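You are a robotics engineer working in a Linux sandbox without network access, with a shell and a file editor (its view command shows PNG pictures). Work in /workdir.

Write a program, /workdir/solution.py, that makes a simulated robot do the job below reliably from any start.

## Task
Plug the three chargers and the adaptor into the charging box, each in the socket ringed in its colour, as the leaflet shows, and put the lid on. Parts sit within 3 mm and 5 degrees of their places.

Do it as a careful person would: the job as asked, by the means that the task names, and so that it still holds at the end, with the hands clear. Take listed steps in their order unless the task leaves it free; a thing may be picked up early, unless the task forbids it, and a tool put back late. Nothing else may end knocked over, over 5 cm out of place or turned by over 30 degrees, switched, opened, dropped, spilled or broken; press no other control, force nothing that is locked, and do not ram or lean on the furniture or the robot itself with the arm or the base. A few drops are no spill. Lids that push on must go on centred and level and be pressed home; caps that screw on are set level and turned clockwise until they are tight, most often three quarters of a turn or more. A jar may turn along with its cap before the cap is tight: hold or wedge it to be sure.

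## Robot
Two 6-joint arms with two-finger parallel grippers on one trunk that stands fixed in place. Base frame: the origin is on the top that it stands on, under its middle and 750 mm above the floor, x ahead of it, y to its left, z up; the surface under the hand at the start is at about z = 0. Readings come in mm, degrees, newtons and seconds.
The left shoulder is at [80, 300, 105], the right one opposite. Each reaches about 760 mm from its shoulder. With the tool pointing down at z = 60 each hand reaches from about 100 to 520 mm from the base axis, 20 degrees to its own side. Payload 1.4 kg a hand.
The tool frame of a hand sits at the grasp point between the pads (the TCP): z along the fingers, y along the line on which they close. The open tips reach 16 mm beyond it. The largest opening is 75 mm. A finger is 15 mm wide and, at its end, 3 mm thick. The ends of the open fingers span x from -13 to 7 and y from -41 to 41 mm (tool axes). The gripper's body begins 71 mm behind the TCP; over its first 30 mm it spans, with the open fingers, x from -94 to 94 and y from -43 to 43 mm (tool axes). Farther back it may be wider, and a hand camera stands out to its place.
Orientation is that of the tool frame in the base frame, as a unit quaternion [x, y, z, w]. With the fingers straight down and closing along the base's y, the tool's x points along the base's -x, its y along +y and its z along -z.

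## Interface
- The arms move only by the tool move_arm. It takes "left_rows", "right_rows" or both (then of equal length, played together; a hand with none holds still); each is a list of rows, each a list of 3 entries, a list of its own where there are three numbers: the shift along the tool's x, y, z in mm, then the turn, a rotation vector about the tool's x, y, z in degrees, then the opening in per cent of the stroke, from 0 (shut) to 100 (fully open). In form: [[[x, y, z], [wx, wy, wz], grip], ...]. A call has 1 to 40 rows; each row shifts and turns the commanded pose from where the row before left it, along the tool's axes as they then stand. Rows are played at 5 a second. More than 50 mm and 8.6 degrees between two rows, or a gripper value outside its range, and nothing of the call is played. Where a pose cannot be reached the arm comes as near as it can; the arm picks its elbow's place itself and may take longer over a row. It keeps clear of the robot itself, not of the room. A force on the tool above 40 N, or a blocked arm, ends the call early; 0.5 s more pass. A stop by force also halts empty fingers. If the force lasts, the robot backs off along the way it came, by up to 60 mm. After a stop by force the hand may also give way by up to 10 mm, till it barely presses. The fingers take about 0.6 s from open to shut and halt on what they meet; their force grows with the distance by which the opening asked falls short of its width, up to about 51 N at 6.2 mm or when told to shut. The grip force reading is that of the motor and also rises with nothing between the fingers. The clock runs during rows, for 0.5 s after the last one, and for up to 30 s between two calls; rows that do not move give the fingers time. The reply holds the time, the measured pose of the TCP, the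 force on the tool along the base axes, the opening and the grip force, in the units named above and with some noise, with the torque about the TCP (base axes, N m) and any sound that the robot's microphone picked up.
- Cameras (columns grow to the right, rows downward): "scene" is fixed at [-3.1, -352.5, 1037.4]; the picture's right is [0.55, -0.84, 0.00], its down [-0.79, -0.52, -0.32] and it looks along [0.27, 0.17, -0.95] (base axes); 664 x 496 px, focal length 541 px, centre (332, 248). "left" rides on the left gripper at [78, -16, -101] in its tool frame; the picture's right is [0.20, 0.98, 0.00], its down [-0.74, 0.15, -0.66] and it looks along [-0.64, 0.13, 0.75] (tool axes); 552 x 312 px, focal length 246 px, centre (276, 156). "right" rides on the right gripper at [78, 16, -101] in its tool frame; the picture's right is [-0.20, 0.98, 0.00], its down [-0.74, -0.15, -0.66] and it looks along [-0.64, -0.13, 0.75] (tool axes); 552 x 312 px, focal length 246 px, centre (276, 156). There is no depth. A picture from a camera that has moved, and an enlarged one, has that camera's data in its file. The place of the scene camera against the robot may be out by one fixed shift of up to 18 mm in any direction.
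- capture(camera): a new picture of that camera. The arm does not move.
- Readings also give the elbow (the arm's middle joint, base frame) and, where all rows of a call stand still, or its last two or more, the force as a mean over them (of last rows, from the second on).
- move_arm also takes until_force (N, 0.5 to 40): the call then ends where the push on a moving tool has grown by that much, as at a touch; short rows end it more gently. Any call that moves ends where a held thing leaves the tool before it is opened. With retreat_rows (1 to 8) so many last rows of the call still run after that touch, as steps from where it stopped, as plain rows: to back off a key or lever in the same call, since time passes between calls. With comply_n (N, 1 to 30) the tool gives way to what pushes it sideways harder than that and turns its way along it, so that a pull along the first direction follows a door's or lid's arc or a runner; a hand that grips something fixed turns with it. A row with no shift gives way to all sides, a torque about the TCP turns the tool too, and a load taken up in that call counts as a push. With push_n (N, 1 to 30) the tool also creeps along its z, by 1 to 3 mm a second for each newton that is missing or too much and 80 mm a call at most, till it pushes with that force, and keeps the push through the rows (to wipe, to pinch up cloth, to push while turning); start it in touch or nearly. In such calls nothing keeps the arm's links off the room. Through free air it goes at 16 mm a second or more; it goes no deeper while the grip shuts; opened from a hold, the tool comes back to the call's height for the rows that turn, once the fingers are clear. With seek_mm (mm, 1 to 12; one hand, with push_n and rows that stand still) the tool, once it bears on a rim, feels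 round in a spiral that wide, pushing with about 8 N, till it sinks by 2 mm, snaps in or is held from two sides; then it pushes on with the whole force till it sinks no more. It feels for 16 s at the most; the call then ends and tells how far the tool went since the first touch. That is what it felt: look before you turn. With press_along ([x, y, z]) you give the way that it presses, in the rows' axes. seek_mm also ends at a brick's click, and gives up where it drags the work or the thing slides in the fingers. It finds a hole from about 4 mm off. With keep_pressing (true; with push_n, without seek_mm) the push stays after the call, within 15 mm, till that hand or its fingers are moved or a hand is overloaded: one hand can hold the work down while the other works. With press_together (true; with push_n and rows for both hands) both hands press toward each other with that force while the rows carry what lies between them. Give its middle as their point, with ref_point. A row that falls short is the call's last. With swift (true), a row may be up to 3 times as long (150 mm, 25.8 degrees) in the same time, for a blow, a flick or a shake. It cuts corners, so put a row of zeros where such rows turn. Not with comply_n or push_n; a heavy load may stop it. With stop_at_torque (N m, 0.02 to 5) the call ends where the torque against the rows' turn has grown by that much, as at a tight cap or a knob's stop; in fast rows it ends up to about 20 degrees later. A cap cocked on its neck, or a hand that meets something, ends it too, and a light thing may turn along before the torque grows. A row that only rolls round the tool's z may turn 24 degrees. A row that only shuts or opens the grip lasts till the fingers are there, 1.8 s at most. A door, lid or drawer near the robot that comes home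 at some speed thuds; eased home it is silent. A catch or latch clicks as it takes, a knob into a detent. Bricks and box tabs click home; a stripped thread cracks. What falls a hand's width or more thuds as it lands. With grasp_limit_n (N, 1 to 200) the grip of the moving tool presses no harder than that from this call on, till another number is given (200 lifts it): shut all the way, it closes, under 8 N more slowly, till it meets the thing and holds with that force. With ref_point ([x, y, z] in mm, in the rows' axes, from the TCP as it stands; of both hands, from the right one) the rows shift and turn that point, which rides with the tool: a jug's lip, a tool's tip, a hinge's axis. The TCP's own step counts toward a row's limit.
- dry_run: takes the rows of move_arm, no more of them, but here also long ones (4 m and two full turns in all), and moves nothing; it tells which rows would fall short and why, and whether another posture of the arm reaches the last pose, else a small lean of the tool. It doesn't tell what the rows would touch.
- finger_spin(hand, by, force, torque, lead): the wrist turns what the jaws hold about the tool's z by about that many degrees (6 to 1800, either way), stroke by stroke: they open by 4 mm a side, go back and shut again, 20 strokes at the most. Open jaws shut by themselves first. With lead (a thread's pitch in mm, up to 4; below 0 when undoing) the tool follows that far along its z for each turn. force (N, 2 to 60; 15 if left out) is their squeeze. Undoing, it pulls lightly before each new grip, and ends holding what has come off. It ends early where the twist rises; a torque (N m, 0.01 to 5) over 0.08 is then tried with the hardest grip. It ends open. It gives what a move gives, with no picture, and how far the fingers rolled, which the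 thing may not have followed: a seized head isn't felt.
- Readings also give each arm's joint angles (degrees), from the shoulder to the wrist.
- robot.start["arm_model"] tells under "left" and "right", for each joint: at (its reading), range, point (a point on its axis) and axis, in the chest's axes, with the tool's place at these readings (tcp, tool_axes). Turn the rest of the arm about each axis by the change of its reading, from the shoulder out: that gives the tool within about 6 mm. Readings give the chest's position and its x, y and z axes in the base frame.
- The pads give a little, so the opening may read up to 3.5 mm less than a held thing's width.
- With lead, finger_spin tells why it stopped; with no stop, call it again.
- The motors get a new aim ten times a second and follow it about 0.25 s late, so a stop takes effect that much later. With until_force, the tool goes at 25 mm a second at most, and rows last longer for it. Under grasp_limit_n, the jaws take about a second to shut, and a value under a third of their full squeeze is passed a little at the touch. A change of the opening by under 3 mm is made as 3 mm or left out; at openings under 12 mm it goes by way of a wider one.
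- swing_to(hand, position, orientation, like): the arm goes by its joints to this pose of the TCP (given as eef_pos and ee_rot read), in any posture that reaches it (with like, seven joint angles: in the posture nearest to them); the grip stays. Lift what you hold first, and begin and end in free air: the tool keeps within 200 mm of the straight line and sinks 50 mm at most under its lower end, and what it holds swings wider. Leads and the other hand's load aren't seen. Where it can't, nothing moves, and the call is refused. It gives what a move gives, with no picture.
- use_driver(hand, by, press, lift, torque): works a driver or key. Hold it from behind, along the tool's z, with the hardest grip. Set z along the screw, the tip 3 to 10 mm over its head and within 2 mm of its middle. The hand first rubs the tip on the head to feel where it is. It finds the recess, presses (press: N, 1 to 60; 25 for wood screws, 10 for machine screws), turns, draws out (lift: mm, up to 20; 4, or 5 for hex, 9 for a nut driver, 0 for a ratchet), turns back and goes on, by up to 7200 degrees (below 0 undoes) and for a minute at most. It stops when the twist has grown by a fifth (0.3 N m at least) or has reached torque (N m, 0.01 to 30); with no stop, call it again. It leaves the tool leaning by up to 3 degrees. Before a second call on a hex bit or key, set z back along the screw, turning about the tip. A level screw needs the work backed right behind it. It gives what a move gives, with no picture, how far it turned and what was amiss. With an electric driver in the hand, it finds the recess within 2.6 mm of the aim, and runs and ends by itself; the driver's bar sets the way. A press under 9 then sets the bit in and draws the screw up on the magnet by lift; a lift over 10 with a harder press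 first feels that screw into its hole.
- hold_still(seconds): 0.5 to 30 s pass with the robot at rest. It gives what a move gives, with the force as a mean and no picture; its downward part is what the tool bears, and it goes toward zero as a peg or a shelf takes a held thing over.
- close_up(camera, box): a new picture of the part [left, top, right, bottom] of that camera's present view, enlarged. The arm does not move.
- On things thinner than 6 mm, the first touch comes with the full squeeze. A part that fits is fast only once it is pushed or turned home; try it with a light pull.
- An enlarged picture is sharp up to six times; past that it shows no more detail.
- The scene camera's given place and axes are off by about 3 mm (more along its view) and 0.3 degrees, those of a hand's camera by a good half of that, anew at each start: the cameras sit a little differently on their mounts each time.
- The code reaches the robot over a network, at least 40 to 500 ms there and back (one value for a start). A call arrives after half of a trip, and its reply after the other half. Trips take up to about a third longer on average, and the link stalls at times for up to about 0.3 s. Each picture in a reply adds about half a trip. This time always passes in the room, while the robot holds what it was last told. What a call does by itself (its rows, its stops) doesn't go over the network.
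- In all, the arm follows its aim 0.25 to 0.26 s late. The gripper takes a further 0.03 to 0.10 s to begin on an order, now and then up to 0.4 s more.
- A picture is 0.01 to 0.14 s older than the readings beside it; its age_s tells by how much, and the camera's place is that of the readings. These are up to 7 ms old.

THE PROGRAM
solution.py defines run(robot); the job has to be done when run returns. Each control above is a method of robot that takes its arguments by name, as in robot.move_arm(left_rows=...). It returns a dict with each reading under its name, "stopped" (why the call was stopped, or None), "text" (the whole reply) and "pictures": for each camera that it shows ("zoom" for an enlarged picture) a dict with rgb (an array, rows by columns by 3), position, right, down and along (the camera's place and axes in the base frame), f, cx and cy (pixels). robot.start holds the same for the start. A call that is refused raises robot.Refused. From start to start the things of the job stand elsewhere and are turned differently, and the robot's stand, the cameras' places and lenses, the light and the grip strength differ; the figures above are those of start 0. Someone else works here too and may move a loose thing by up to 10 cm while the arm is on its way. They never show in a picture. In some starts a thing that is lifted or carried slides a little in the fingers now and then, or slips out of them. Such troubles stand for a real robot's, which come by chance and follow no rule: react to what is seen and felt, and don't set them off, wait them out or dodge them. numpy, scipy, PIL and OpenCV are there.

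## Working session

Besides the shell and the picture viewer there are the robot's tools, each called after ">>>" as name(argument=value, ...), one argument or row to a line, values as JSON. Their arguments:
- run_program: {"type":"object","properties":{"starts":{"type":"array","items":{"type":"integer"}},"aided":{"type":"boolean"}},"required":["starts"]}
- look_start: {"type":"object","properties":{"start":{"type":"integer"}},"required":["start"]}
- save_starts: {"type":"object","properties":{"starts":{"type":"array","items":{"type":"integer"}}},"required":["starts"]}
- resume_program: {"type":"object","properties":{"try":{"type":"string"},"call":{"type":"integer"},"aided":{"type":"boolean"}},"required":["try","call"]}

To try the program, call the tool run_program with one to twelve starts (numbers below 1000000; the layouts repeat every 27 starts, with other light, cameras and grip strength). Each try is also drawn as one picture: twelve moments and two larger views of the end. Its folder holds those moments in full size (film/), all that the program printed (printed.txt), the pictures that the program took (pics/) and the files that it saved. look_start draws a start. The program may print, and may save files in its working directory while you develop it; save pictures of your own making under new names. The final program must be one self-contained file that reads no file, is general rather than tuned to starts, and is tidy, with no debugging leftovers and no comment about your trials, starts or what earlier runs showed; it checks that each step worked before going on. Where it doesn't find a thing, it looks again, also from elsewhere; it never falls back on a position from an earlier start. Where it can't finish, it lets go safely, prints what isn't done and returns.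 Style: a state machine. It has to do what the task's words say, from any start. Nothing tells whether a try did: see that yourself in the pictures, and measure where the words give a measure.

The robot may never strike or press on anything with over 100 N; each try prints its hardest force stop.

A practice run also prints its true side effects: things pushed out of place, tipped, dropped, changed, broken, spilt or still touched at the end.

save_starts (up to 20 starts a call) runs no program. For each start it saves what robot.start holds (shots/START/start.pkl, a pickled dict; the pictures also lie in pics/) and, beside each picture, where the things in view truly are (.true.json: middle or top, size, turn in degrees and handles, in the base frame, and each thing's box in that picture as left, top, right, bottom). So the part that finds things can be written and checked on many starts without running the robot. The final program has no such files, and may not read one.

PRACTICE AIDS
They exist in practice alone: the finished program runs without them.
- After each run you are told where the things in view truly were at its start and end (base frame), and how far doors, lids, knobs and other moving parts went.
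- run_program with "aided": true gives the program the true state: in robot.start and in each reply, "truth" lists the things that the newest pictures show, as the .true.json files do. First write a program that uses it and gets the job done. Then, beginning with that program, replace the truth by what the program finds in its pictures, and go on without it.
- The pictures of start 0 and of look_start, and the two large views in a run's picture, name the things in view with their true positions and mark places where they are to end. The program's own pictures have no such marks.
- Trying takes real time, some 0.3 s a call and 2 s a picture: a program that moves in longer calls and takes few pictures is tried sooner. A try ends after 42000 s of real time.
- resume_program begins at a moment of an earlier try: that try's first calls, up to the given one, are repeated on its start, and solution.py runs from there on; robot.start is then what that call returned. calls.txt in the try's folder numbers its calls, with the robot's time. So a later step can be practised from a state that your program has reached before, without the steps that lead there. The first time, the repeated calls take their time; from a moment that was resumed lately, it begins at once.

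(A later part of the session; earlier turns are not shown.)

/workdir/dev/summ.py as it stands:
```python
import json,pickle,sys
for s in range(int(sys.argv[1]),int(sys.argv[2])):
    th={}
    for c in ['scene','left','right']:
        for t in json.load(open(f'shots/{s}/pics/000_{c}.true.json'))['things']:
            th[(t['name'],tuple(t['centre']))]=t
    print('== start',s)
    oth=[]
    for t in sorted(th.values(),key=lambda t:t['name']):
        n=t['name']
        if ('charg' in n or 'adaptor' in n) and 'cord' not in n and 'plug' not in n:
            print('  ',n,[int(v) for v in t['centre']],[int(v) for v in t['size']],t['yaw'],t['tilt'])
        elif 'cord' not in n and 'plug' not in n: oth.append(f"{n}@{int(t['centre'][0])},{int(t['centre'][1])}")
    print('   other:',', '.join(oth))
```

View /workdir/view/scenes0.png

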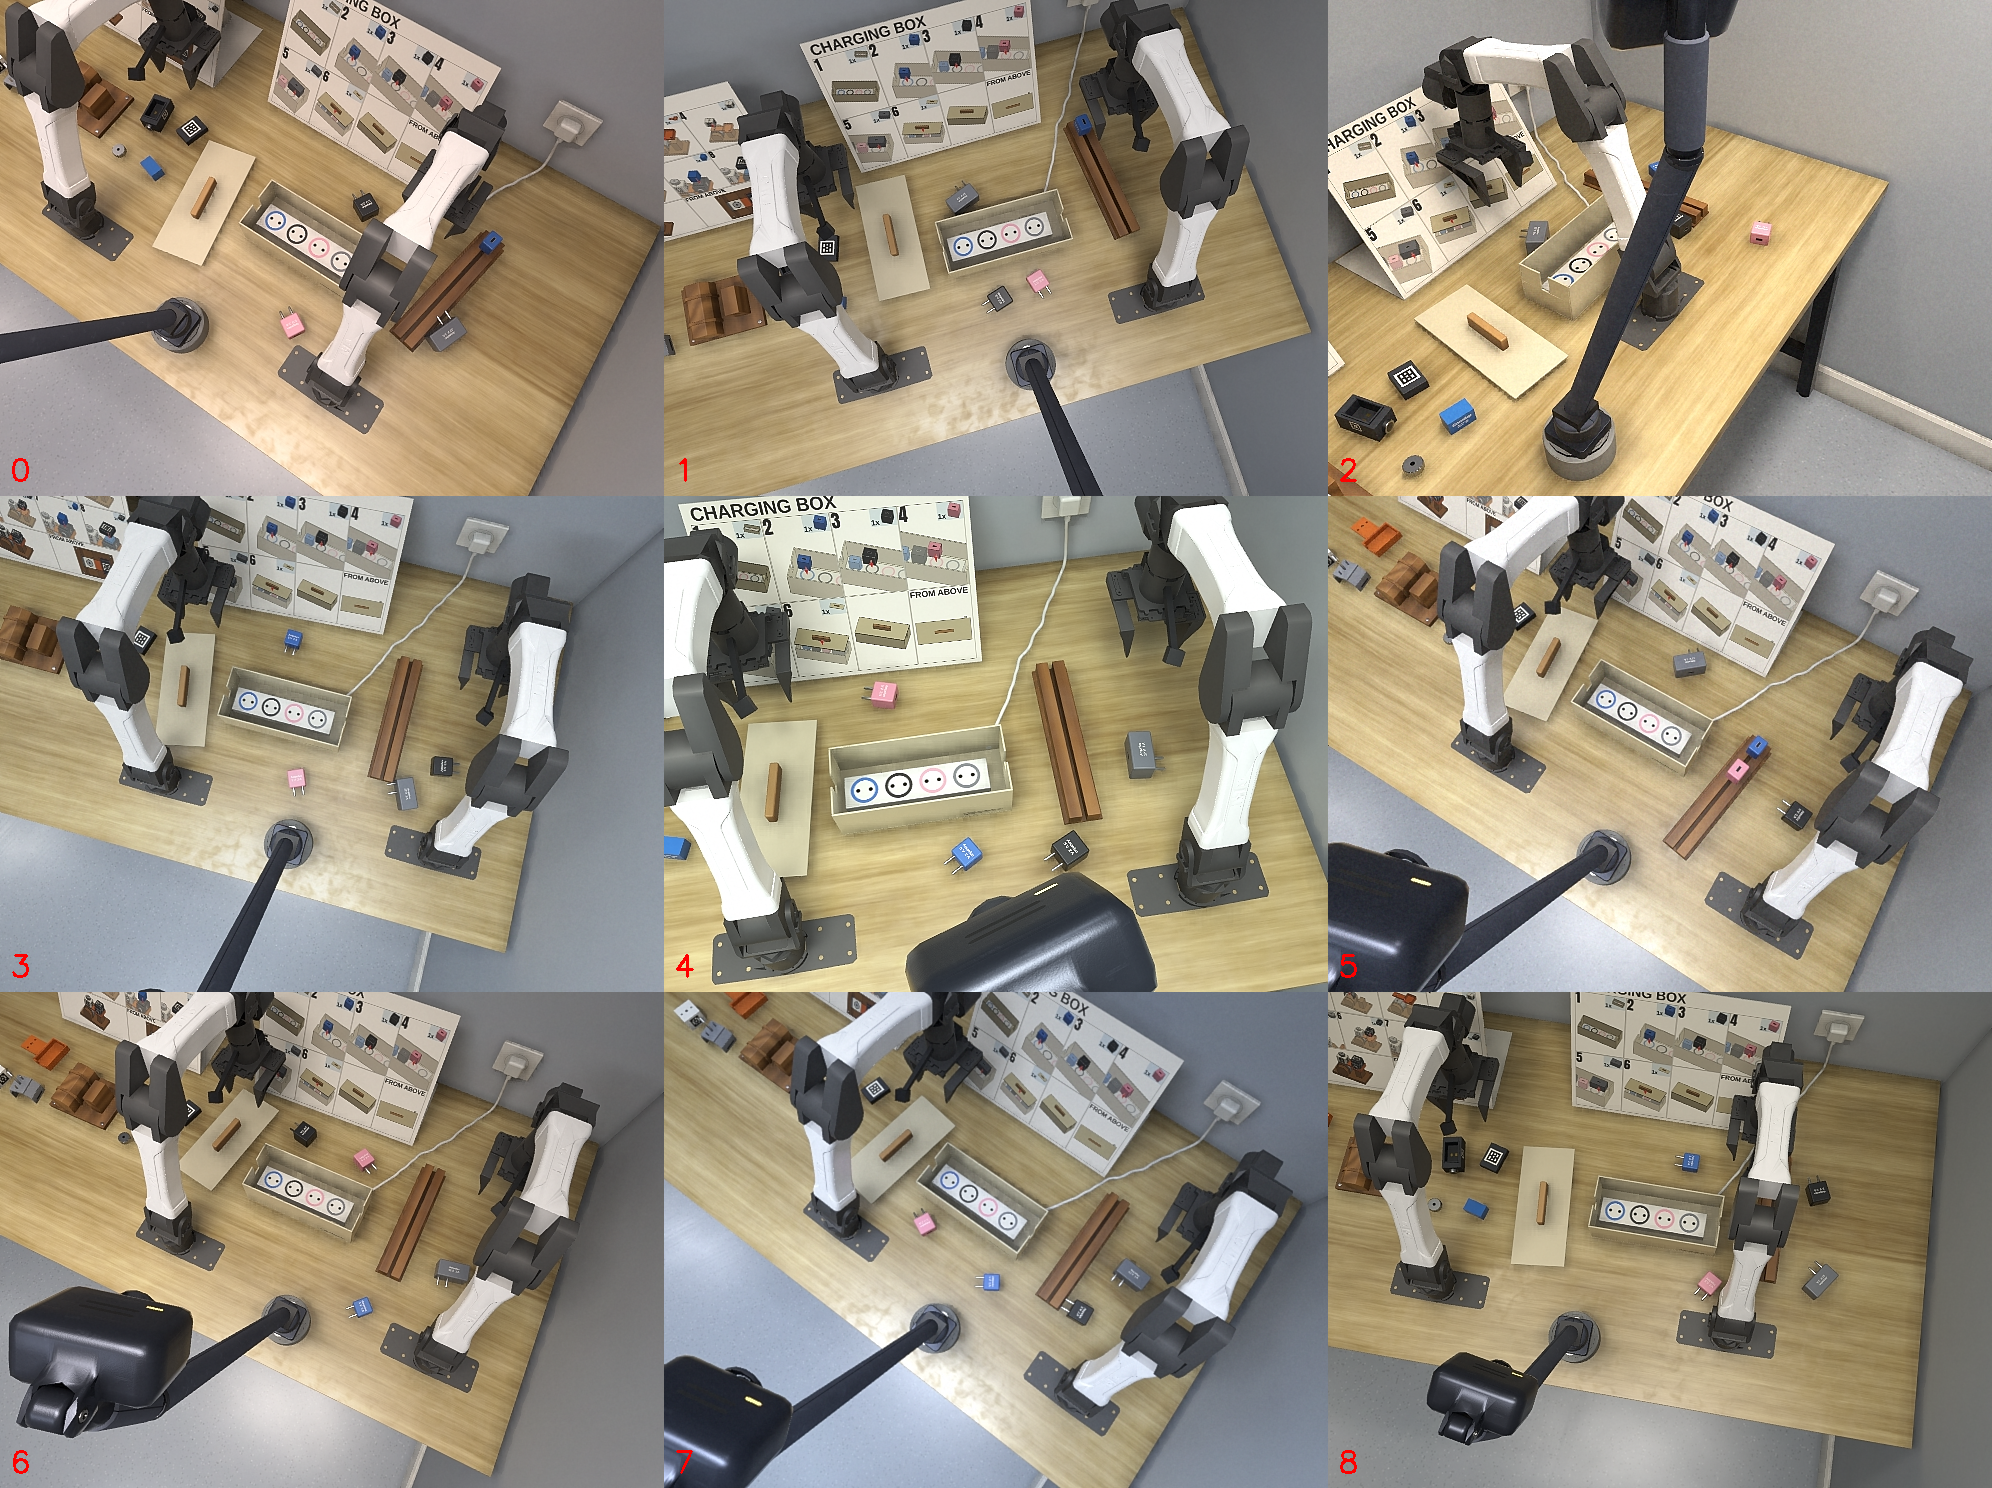

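View /workdir/view/scenes1.png

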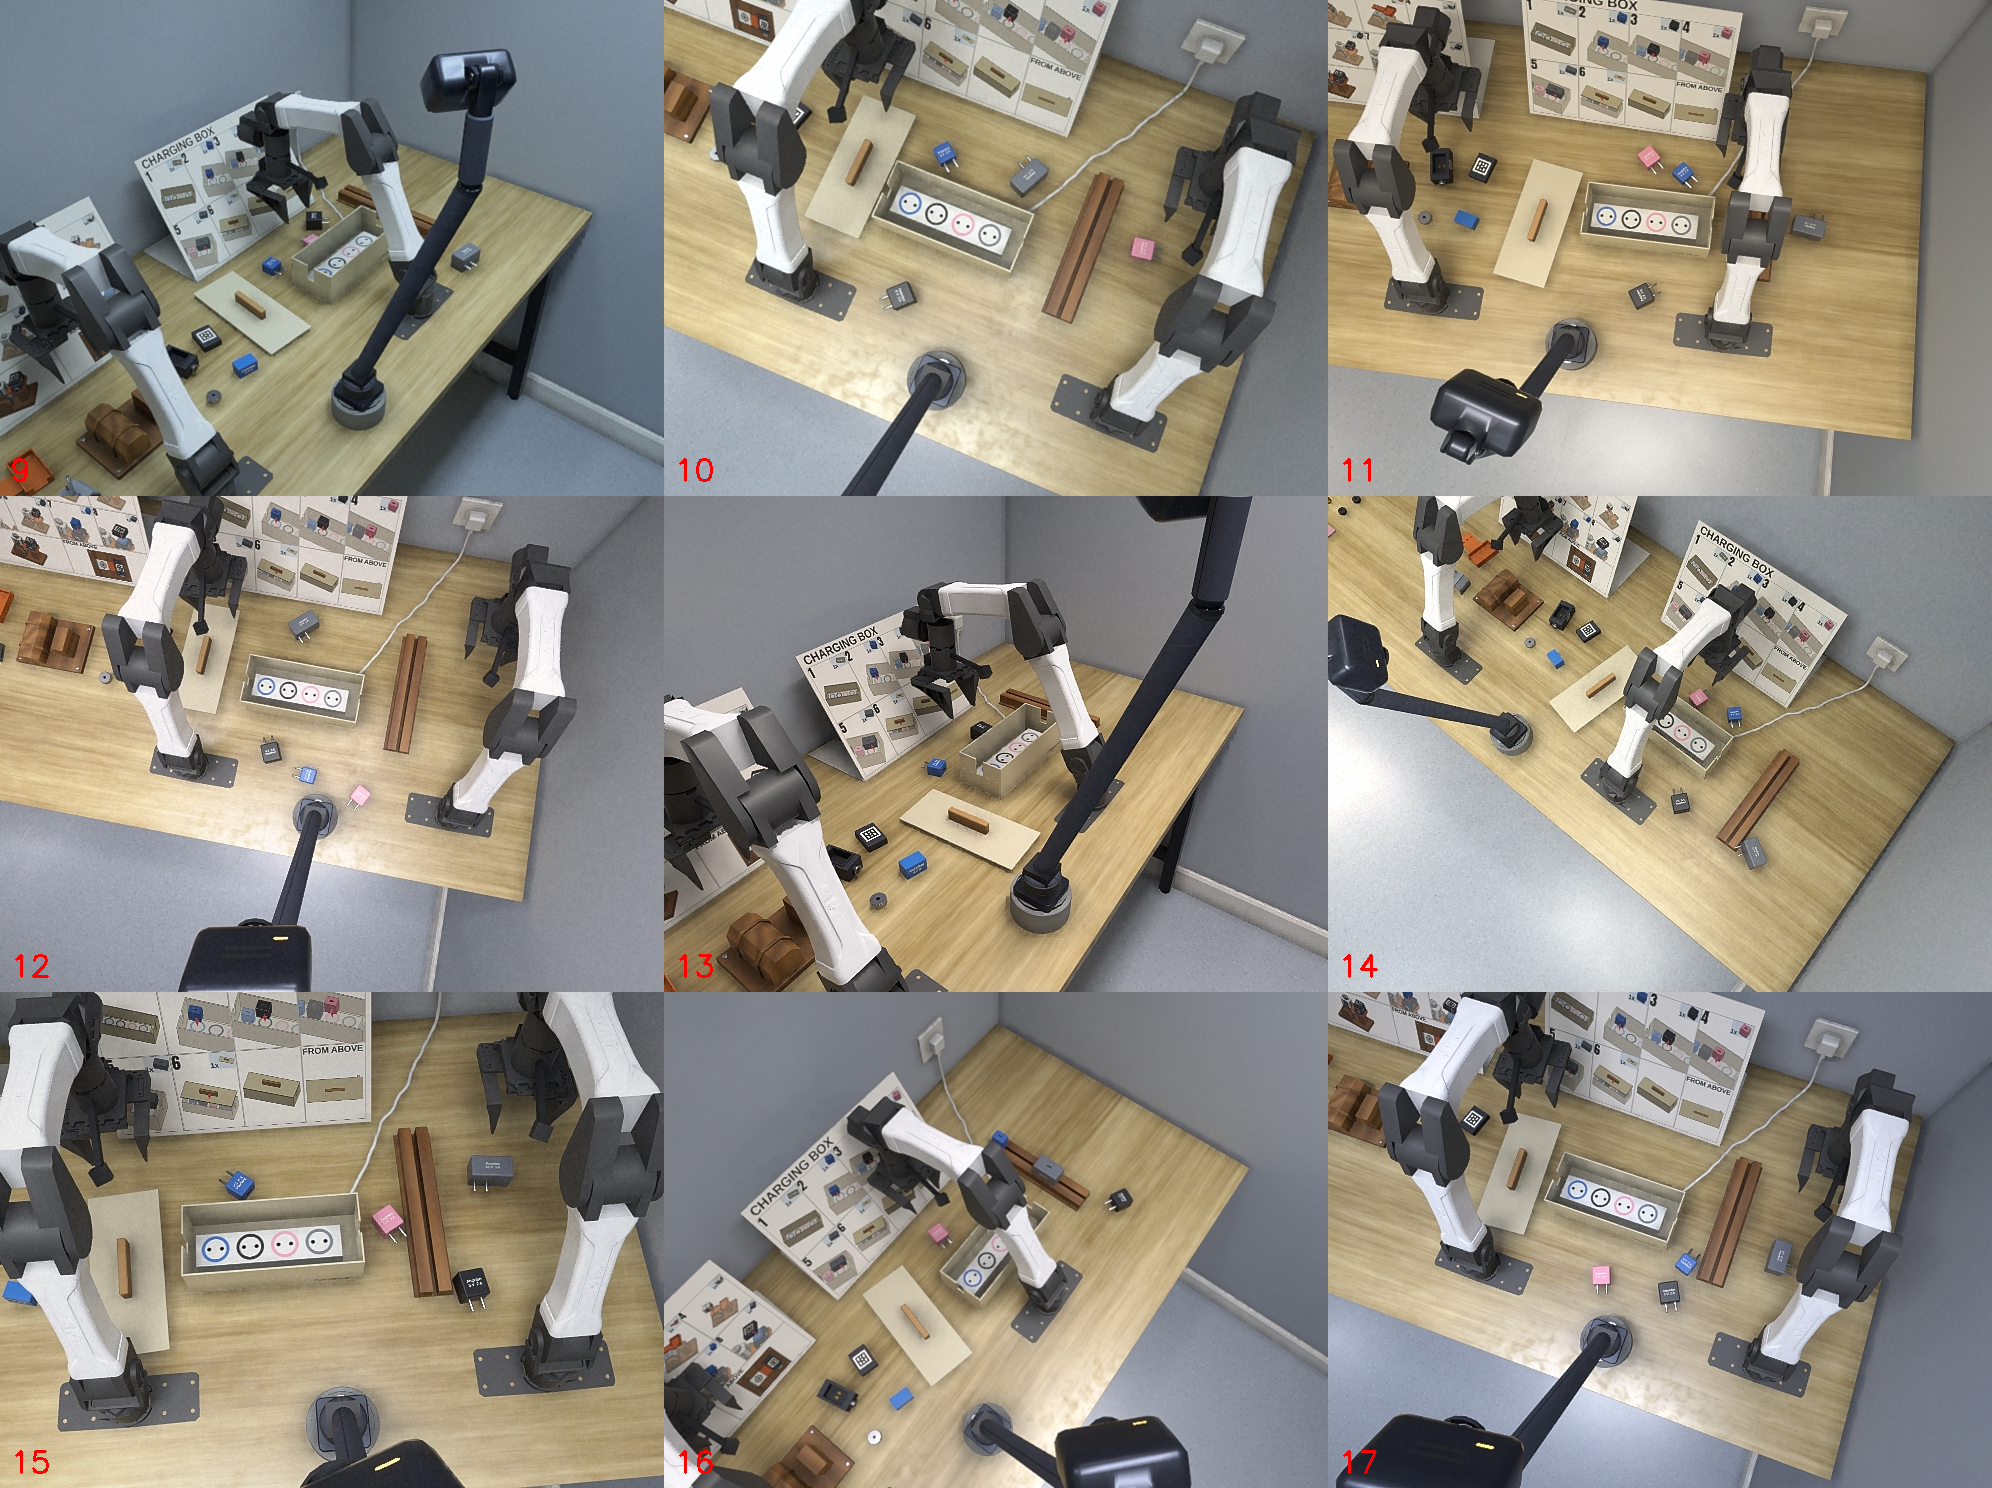

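View /workdir/view/scenes2.png

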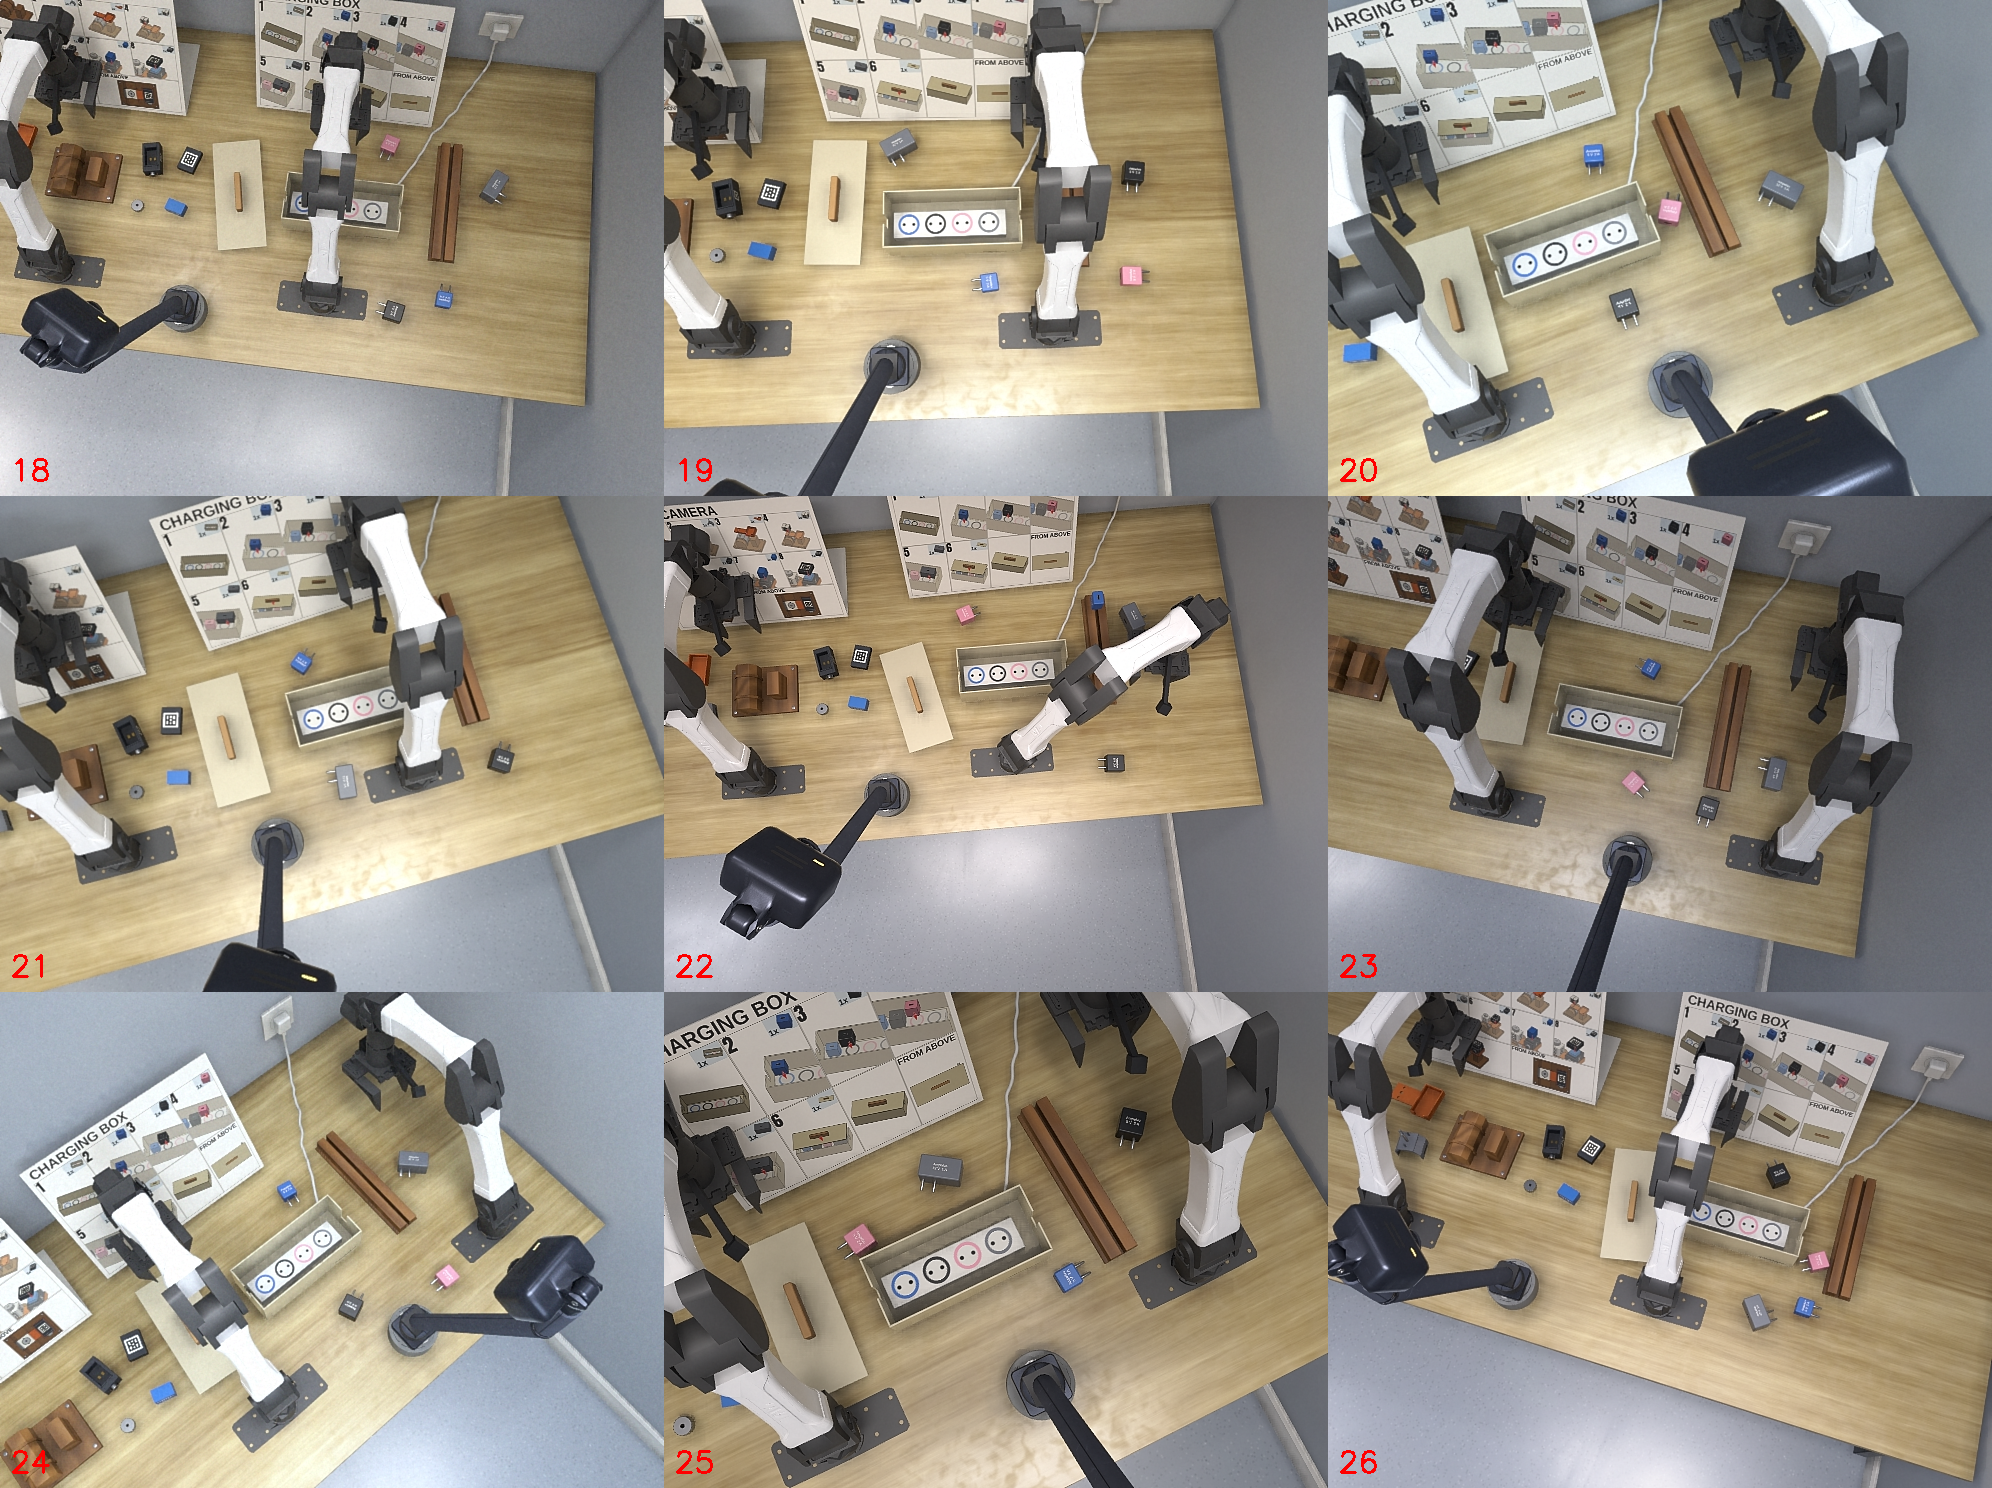

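```bash
cd /workdir; cat > solution.py <<'E'
import numpy as np, cv2, pickle
def run(robot):
    s=robot.start
    for name,box in dict(leaf=[10,0,330,200],leaf1=[10,0,170,110],leaf2=[160,0,320,110],leaf3=[10,80,170,190],leaf4=[160,70,320,180],box=[150,215,360,350],boxl=[160,240,260,330],boxr=[260,220,360,320],grey=[450,220,520,290],blue=[270,330,330,390],black=[375,325,435,385],pink=[190,170,250,230],holder=[360,150,450,340],lid=[60,210,170,390],grip=[430,60,560,180]).items():
        r=robot.close_up(camera='scene',box=box)
        p=r['pictures']['zoom']
        print(name,p['rgb'].shape,{k:v for k,v in p.items() if k!='rgb'},r['clock'])
        cv2.imwrite(f'z_{name}.png',p['rgb'][:,:,::-1])
    print(r['text'])
    print([m for m in dir(robot) if not m.startswith('_')])
E
```

```text
(no output)
```

>>> run_program(
  starts=[4],
  aided=true,
)

```text
start 4: the program crashed; ended at 0 s after 1 calls; force stops 0; side effects: none; picture: runs/003_start4/film.png
truly, at the start (base frame, mm): blue charger middle [148.0, 36.0, 13.0], turned 31.0 degrees; black charger middle [129.0, -114.0, 17.0], turned 25.0 degrees; pink charger middle [448.0, 135.0, 14.0], turned -17.0 degrees; grey adaptor middle [268.0, -272.0, 20.0], turned 173.0 degrees; charging box lid middle [294.0, 307.0, 18.0], turned -5.0 degrees; charger holder middle [320.0, -155.0, 14.0], turned -90.0 degrees; battery cover middle [350.0, 450.0, 8.0], turned -105.0 degrees; charging box cord middle [543.0, -148.0, 21.0]; leaflet middle [596.0, 163.0, 133.0], turned -92.0 degrees; camera battery middle [230.0, 460.0, 14.0], turned -15.0 degrees; charging box middle [270.0, 80.0, 41.0], turned -90.0 degrees; camera body middle [337.0, 534.0, 18.0], turned -78.0 degrees; charging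 box plug middle [687.0, -220.0, 160.0], turned -90.0 degrees; leaflet middle [559.0, 690.0, 133.0], turned -90.0 degrees
truly, at the end (base frame, mm): blue charger middle [148.0, 36.0, 13.0], turned 31.0 degrees; black charger middle [129.0, -114.0, 17.0], turned 25.0 degrees; pink charger middle [448.0, 135.0, 14.0], turned -17.0 degrees; grey adaptor middle [268.0, -272.0, 20.0], turned 173.0 degrees; charging box lid middle [294.0, 307.0, 18.0], turned -5.0 degrees; charger holder middle [320.0, -155.0, 14.0], turned -90.0 degrees; battery cover middle [350.0, 450.0, 8.0], turned -105.0 degrees; charging box cord middle [543.0, -148.0, 21.0]; leaflet middle [596.0, 163.0, 133.0], turned -92.0 degrees; camera battery middle [230.0, 460.0, 14.0], turned -15.0 degrees; charging box middle [270.0, 80.0, 41.0], turned -90.0 degrees; camera body middle [337.0, 534.0, 18.0], turned -78.0 degrees; charging box plug middle [687.0, -220.0, 160.0], turned -90.0 degrees; leaflet middle [559.0, 690.0, 133.0], turned -90.0 degrees
Traceback (most recent call last):
  File "solution.py", line 7, in run
    print(name,p['rgb'].shape,{k:v for k,v in p.items() if k!='rgb'},r['clock'])
                                                                     ~^^^^^^^^^
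KeyError: 'clock'
```

```bash
cd /workdir; sed -i "s/,r\['clock'\])/,list(r.keys()))/" solution.py; ls -R runs | head -30
```

```text
runs:
003_start4

runs/003_start4:
calls.txt
film
film.png
pics
printed.txt
solution.py

runs/003_start4/film:
00_0s.png
01_0s.png
02_0s.png
03_0s.png
04_0s.png
05_0s.png
06_0s.png
07_0s.png
08_0s.png
09_0s.png
10_0s.png
11_0s.png

runs/003_start4/pics:
000_left.json
000_left.png
000_right.json
000_right.png
```

>>> run_program(
  starts=[4],
  aided=true,
)

```text
start 4: the program ran to its end; ended at 6 s after 15 calls; force stops 0; side effects: none; picture: runs/004_start4/film.png
truly, at the start (base frame, mm): blue charger middle [148.0, 36.0, 13.0], turned 31.0 degrees; black charger middle [129.0, -114.0, 17.0], turned 25.0 degrees; pink charger middle [448.0, 135.0, 14.0], turned -17.0 degrees; grey adaptor middle [268.0, -272.0, 20.0], turned 173.0 degrees; charging box lid middle [294.0, 307.0, 18.0], turned -5.0 degrees; charger holder middle [320.0, -155.0, 14.0], turned -90.0 degrees; battery cover middle [350.0, 450.0, 8.0], turned -105.0 degrees; charging box cord middle [543.0, -148.0, 21.0]; leaflet middle [596.0, 163.0, 133.0], turned -92.0 degrees; camera battery middle [230.0, 460.0, 14.0], turned -15.0 degrees; charging box middle [270.0, 80.0, 41.0], turned -90.0 degrees; camera body middle [337.0, 534.0, 18.0], turned -78.0 degrees; charging box plug middle [687.0, -220.0, 160.0], turned -90.0 degrees; leaflet middle [559.0, 690.0, 133.0], turned -90.0 degrees
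truly, at the end (base frame, mm): blue charger middle [148.0, 36.0, 13.0], turned 31.0 degrees; black charger middle [129.0, -114.0, 17.0], turned 25.0 degrees; pink charger middle [448.0, 135.0, 14.0], turned -17.0 degrees; grey adaptor middle [268.0, -272.0, 20.0], turned 173.0 degrees; charging box lid middle [294.0, 307.0, 18.0], turned -5.0 degrees; charger holder middle [320.0, -155.0, 14.0], turned -90.0 degrees; battery cover middle [350.0, 450.0, 8.0], turned -105.0 degrees; charging box cord middle [543.0, -148.0, 21.0]; leaflet middle [596.0, 163.0, 133.0], turned -92.0 degrees; camera battery middle [230.0, 460.0, 14.0], turned -15.0 degrees; charging box middle [270.0, 80.0, 41.0], turned -90.0 degrees; camera body middle [337.0, 534.0, 18.0], turned -78.0 degrees; charging box plug middle [687.0, -220.0, 160.0], turned -90.0 degrees; leaflet middle [559.0, 690.0, 133.0], turned -90.0 degrees
uth', 'pictures']
grey (496, 664, 3) {'position': array([-158.4,   34.3,  994.3]), 'right': array([-0.1546, -0.988 ,  0.    ]), 'down': array([-0.8792,  0.1375, -0.4562]), 'along': array([ 0.4507, -0.0705, -0.8899]), 'f': 4828.0, 'cx': -752.1, 'cy': 198.4, 'age_s': 0.028} ['stopped', 'text', '7.09 times; it has an f, cx and cy of its own', 'truth', 'pictures']
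blue (496, 664, 3) {'position': array([-158.4,   34.3,  994.3]), 'right': array([-0.1546, -0.988 ,  0.    ]), 'down': array([-0.8792,  0.1375, -0.4562]), 'along': array([ 0.4507, -0.0705, -0.8899]), 'f': 5632.7, 'cx': 596.5, 'cy': -677.9, 'age_s': 0.024} ['stopped', 'text', '8.27 times; it has an f, cx and cy of its own', 'truth', 'pictures']
black (496, 664, 3) {'position': array([-158.4,   34.3,  994.3]), 'right': array([-0.1546, -0.988 ,  0.    ]), 'down': array([-0.8792,  0.1375, -0.4562]), 'along': array([ 0.4507, -0.0705, -0.8899]), 'f': 5632.7, 'cx': -271.5, 'cy': -636.5, 'age_s': 0.032} ['stopped', 'text', '8.27 times; it has an f, cx and cy of its own', 'truth', 'pictures']
pink (496, 664, 3) {'position': array([-158.4,   34.3,  994.3]), 'right': array([-0.1546, -0.988 ,  0.    ]), 'down': array([-0.8792,  0.1375, -0.4562]), 'along': array([ 0.4507, -0.0705, -0.8899]), 'f': 5632.7, 'cx': 1257.9, 'cy': 644.8, 'age_s': 0.037} ['stopped', 'text', '8.27 times; it has an f, cx and cy of its own', 'truth', 'pictures']
holder (496, 664, 3) {'position': array([-158.4,   34.3,  994.3]), 'right': array([-0.1546, -0.988 ,  0.    ]), 'down': array([-0.8792,  0.1375, -0.4562]), 'along': array([ 0.4507, -0.0705, -0.8899]), 'f': 1778.7, 'cx': 141.4, 'cy': 255.8, 'age_s': 0.026} ['stopped', 'text', '2.61 times; it has an f, cx and cy of its own', 'truth', 'pictures']
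lid (496, 664, 3) {'position': array([-158.4,   34.3,  994.3]), 'right': array([-0.1546, -0.988 ,  0.    ]), 'down': array([-0.8792,  0.1375, -0.4562]), 'along': array([ 0.4507, -0.0705, -0.8899]), 'f': 1877.6, 'cx': 914.8, 'cy': 104.7, 'age_s': 0.048} ['stopped', 'text', '2.76 times; it has an f, cx and cy of its own', 'truth', 'pictures']
grip (496, 664, 3) {'position': array([-158.4,   34.3,  994.3]), 'right': array([-0.1546, -0.988 ,  0.    ]), 'down': array([-0.8792,  0.1375, -0.4562]), 'along': array([ 0.4507, -0.0705, -0.8899]), 'f': 2816.3, 'cx': -341.7, 'cy': 777.1, 'age_s': 0.05} ['stopped', 'text', '4.13 times; it has an f, cx and cy of its own', 'truth', 'pictures']
4.13 times; it has an f, cx and cy of its own
['Refused', 'start']
```

```bash
cd /workdir; ls runs/004_start4; cat > dev/mont.py <<'E'
import sys,cv2,numpy as np
out=sys.argv[1]; ncol=int(sys.argv[2]); sc=float(sys.argv[3]); fs=sys.argv[4:]
ims=[cv2.imread(f) for f in fs]
h=max(i.shape[0] for i in ims); w=max(i.shape[1] for i in ims)
cells=[]
for f,i in zip(fs,ims):
    c=np.zeros((h,w,3),np.uint8); c[:i.shape[0],:i.shape[1]]=i
    c=cv2.resize(c,None,fx=sc,fy=sc,interpolation=cv2.INTER_AREA if sc<1 else cv2.INTER_CUBIC)
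    cv2.putText(c,f.split('/')[-1][:-4],(4,14),0,0.5,(0,0,255),1); cells.append(c)
while len(cells)%ncol: cells.append(np.zeros_like(cells[0]))
cv2.imwrite(out,np.vstack([np.hstack(cells[i:i+ncol]) for i in range(0,len(cells),ncol)]))
E
R=runs/004_start4; python3 dev/mont.py view/a.png 2 1 $R/z_leaf[1-4].png;  python3 dev/mont.py view/b.png 3 1 $R/z_{box,boxl,boxr,grey,blue,black,holder,lid,grip}.png
```

```text
calls.txt
film
film.png
pics
printed.txt
solution.py
z_black.png
z_blue.png
z_box.png
z_boxl.png
z_boxr.png
z_grey.png
z_grip.png
z_holder.png
z_leaf.png
z_leaf1.png
z_leaf2.png
z_leaf3.png
z_leaf4.png
z_lid.png
z_pink.png
```

View /workdir/view/a.png

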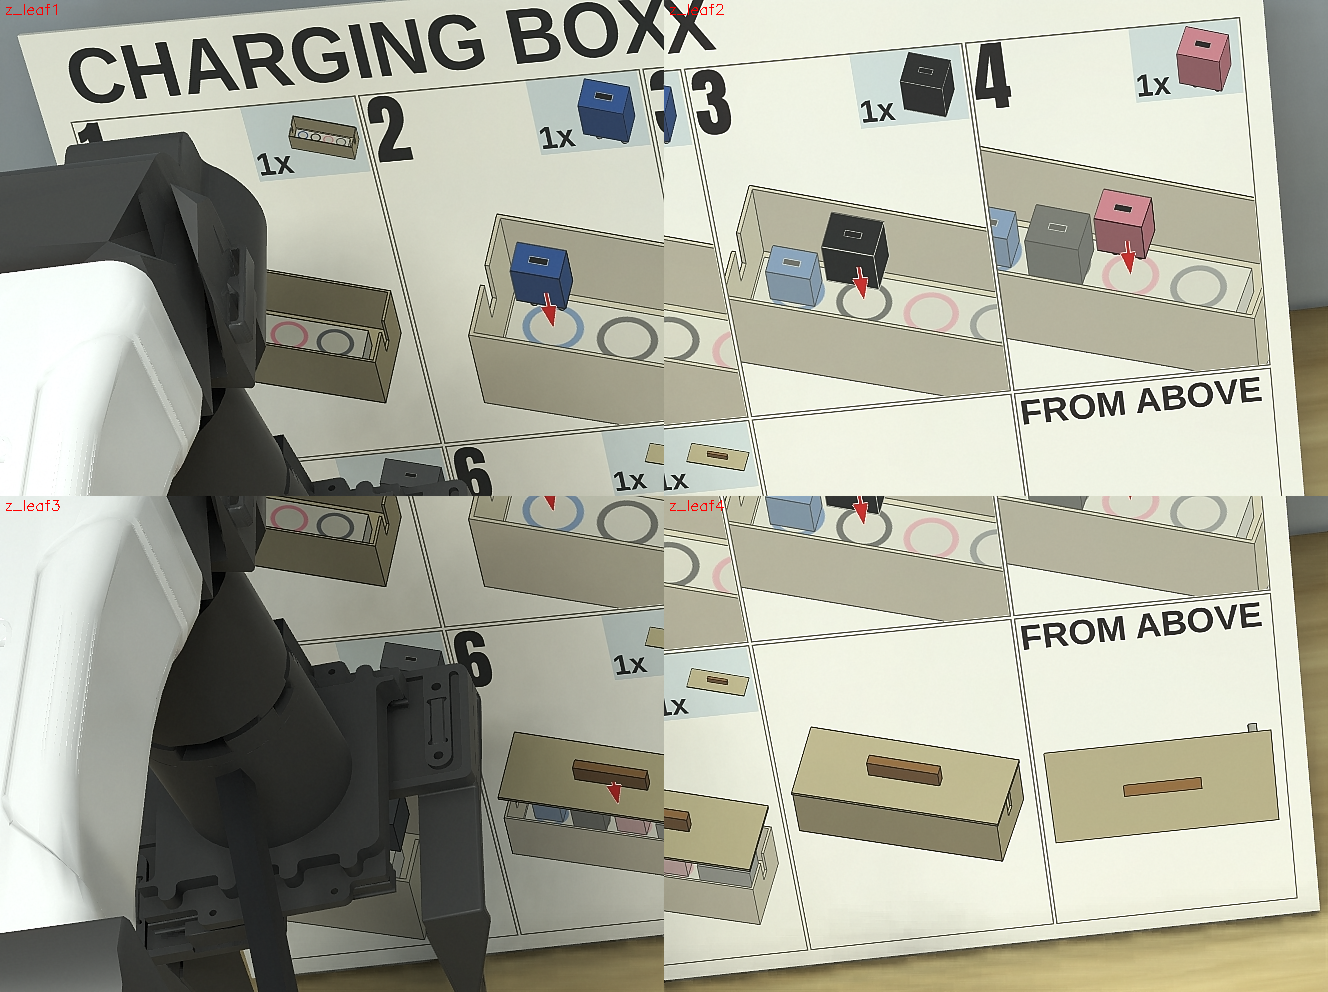

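View /workdir/view/b.png

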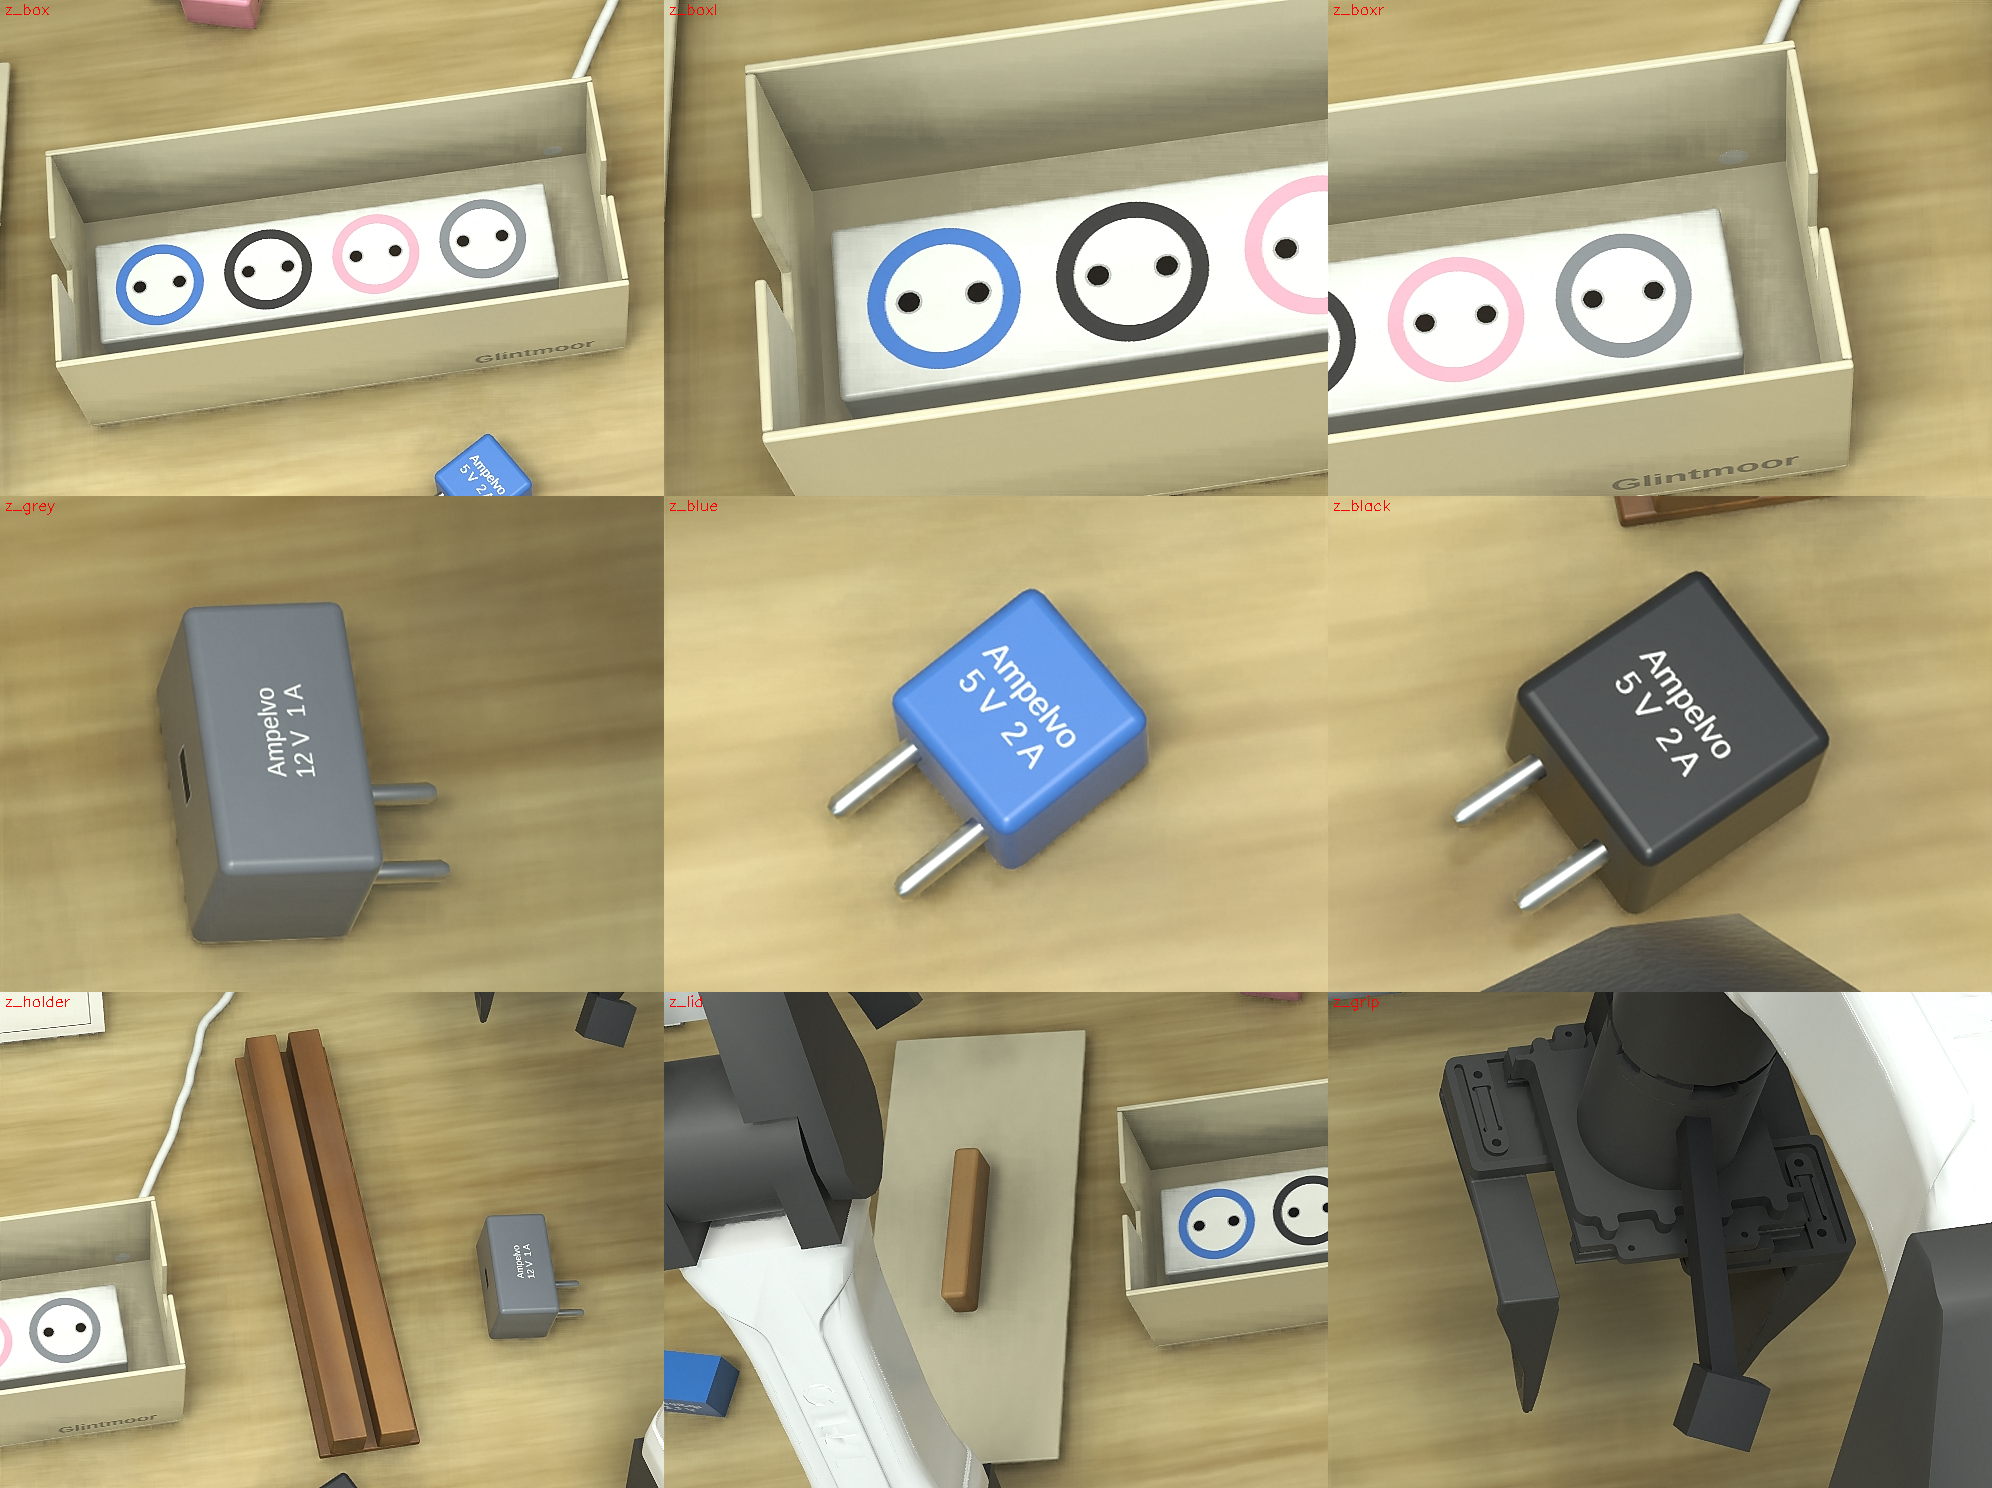

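```bash
cd /workdir
cat > solution.py <<'E'
import numpy as np, cv2, pickle, time
from scipy.spatial.transform import Rotation as Rot
def run(robot):
    log=[]
    def call(name,**k):
        t=time.time(); r=getattr(robot,name)(**k); dt=time.time()-t
        print(name,{a:(b if 'rows' not in a else (len(b),b[0])) for a,b in k.items()},'dt %.2f'%dt,list(r.get('pictures',{}).keys()),r.get('clock'),r.get('right_eef_pos'),r.get('right_joint angles'),r.get('right_wrist_force'),r['stopped'])
        log.append((name,k,r)); return r
    z=[[0,0,0],[0,0,0],100]
    r=call('move_arm',right_rows=[z]); print(r['text']); print(r.keys())
    for i in range(3): call('move_arm',right_rows=[z])
    r=call('hold_still',seconds=1); print(r['text'])
    for i in range(8): call('move_arm',right_rows=[[[1,0,0],[0,0,0],100]])
    for i in range(8): call('move_arm',right_rows=[[[-1,0,0],[0,0,0],100]])
    call('move_arm',right_rows=[[[20,0,0],[0,0,0],100]]*3)
    call('move_arm',right_rows=[z])
    call('move_arm',right_rows=[[[0,20,0],[0,0,0],100]]*3)
    call('move_arm',right_rows=[z])
    r=call('capture',camera='right'); print(r['text']); print(r.keys())
    r=call('dry_run',right_rows=[[[0,0,-300],[0,0,0],100]]); print(r['text']); print(r.keys())
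    r=call('swing_to',hand='right',position=[300,-200,150],orientation=[0,1,0,0]); print(r['text'])
    r=call('close_up',camera='right',box=[200,50,400,163]); print(r['text'])
    pickle.dump(log,open('log.pkl','wb'))
E
```

```text
(no output)
```

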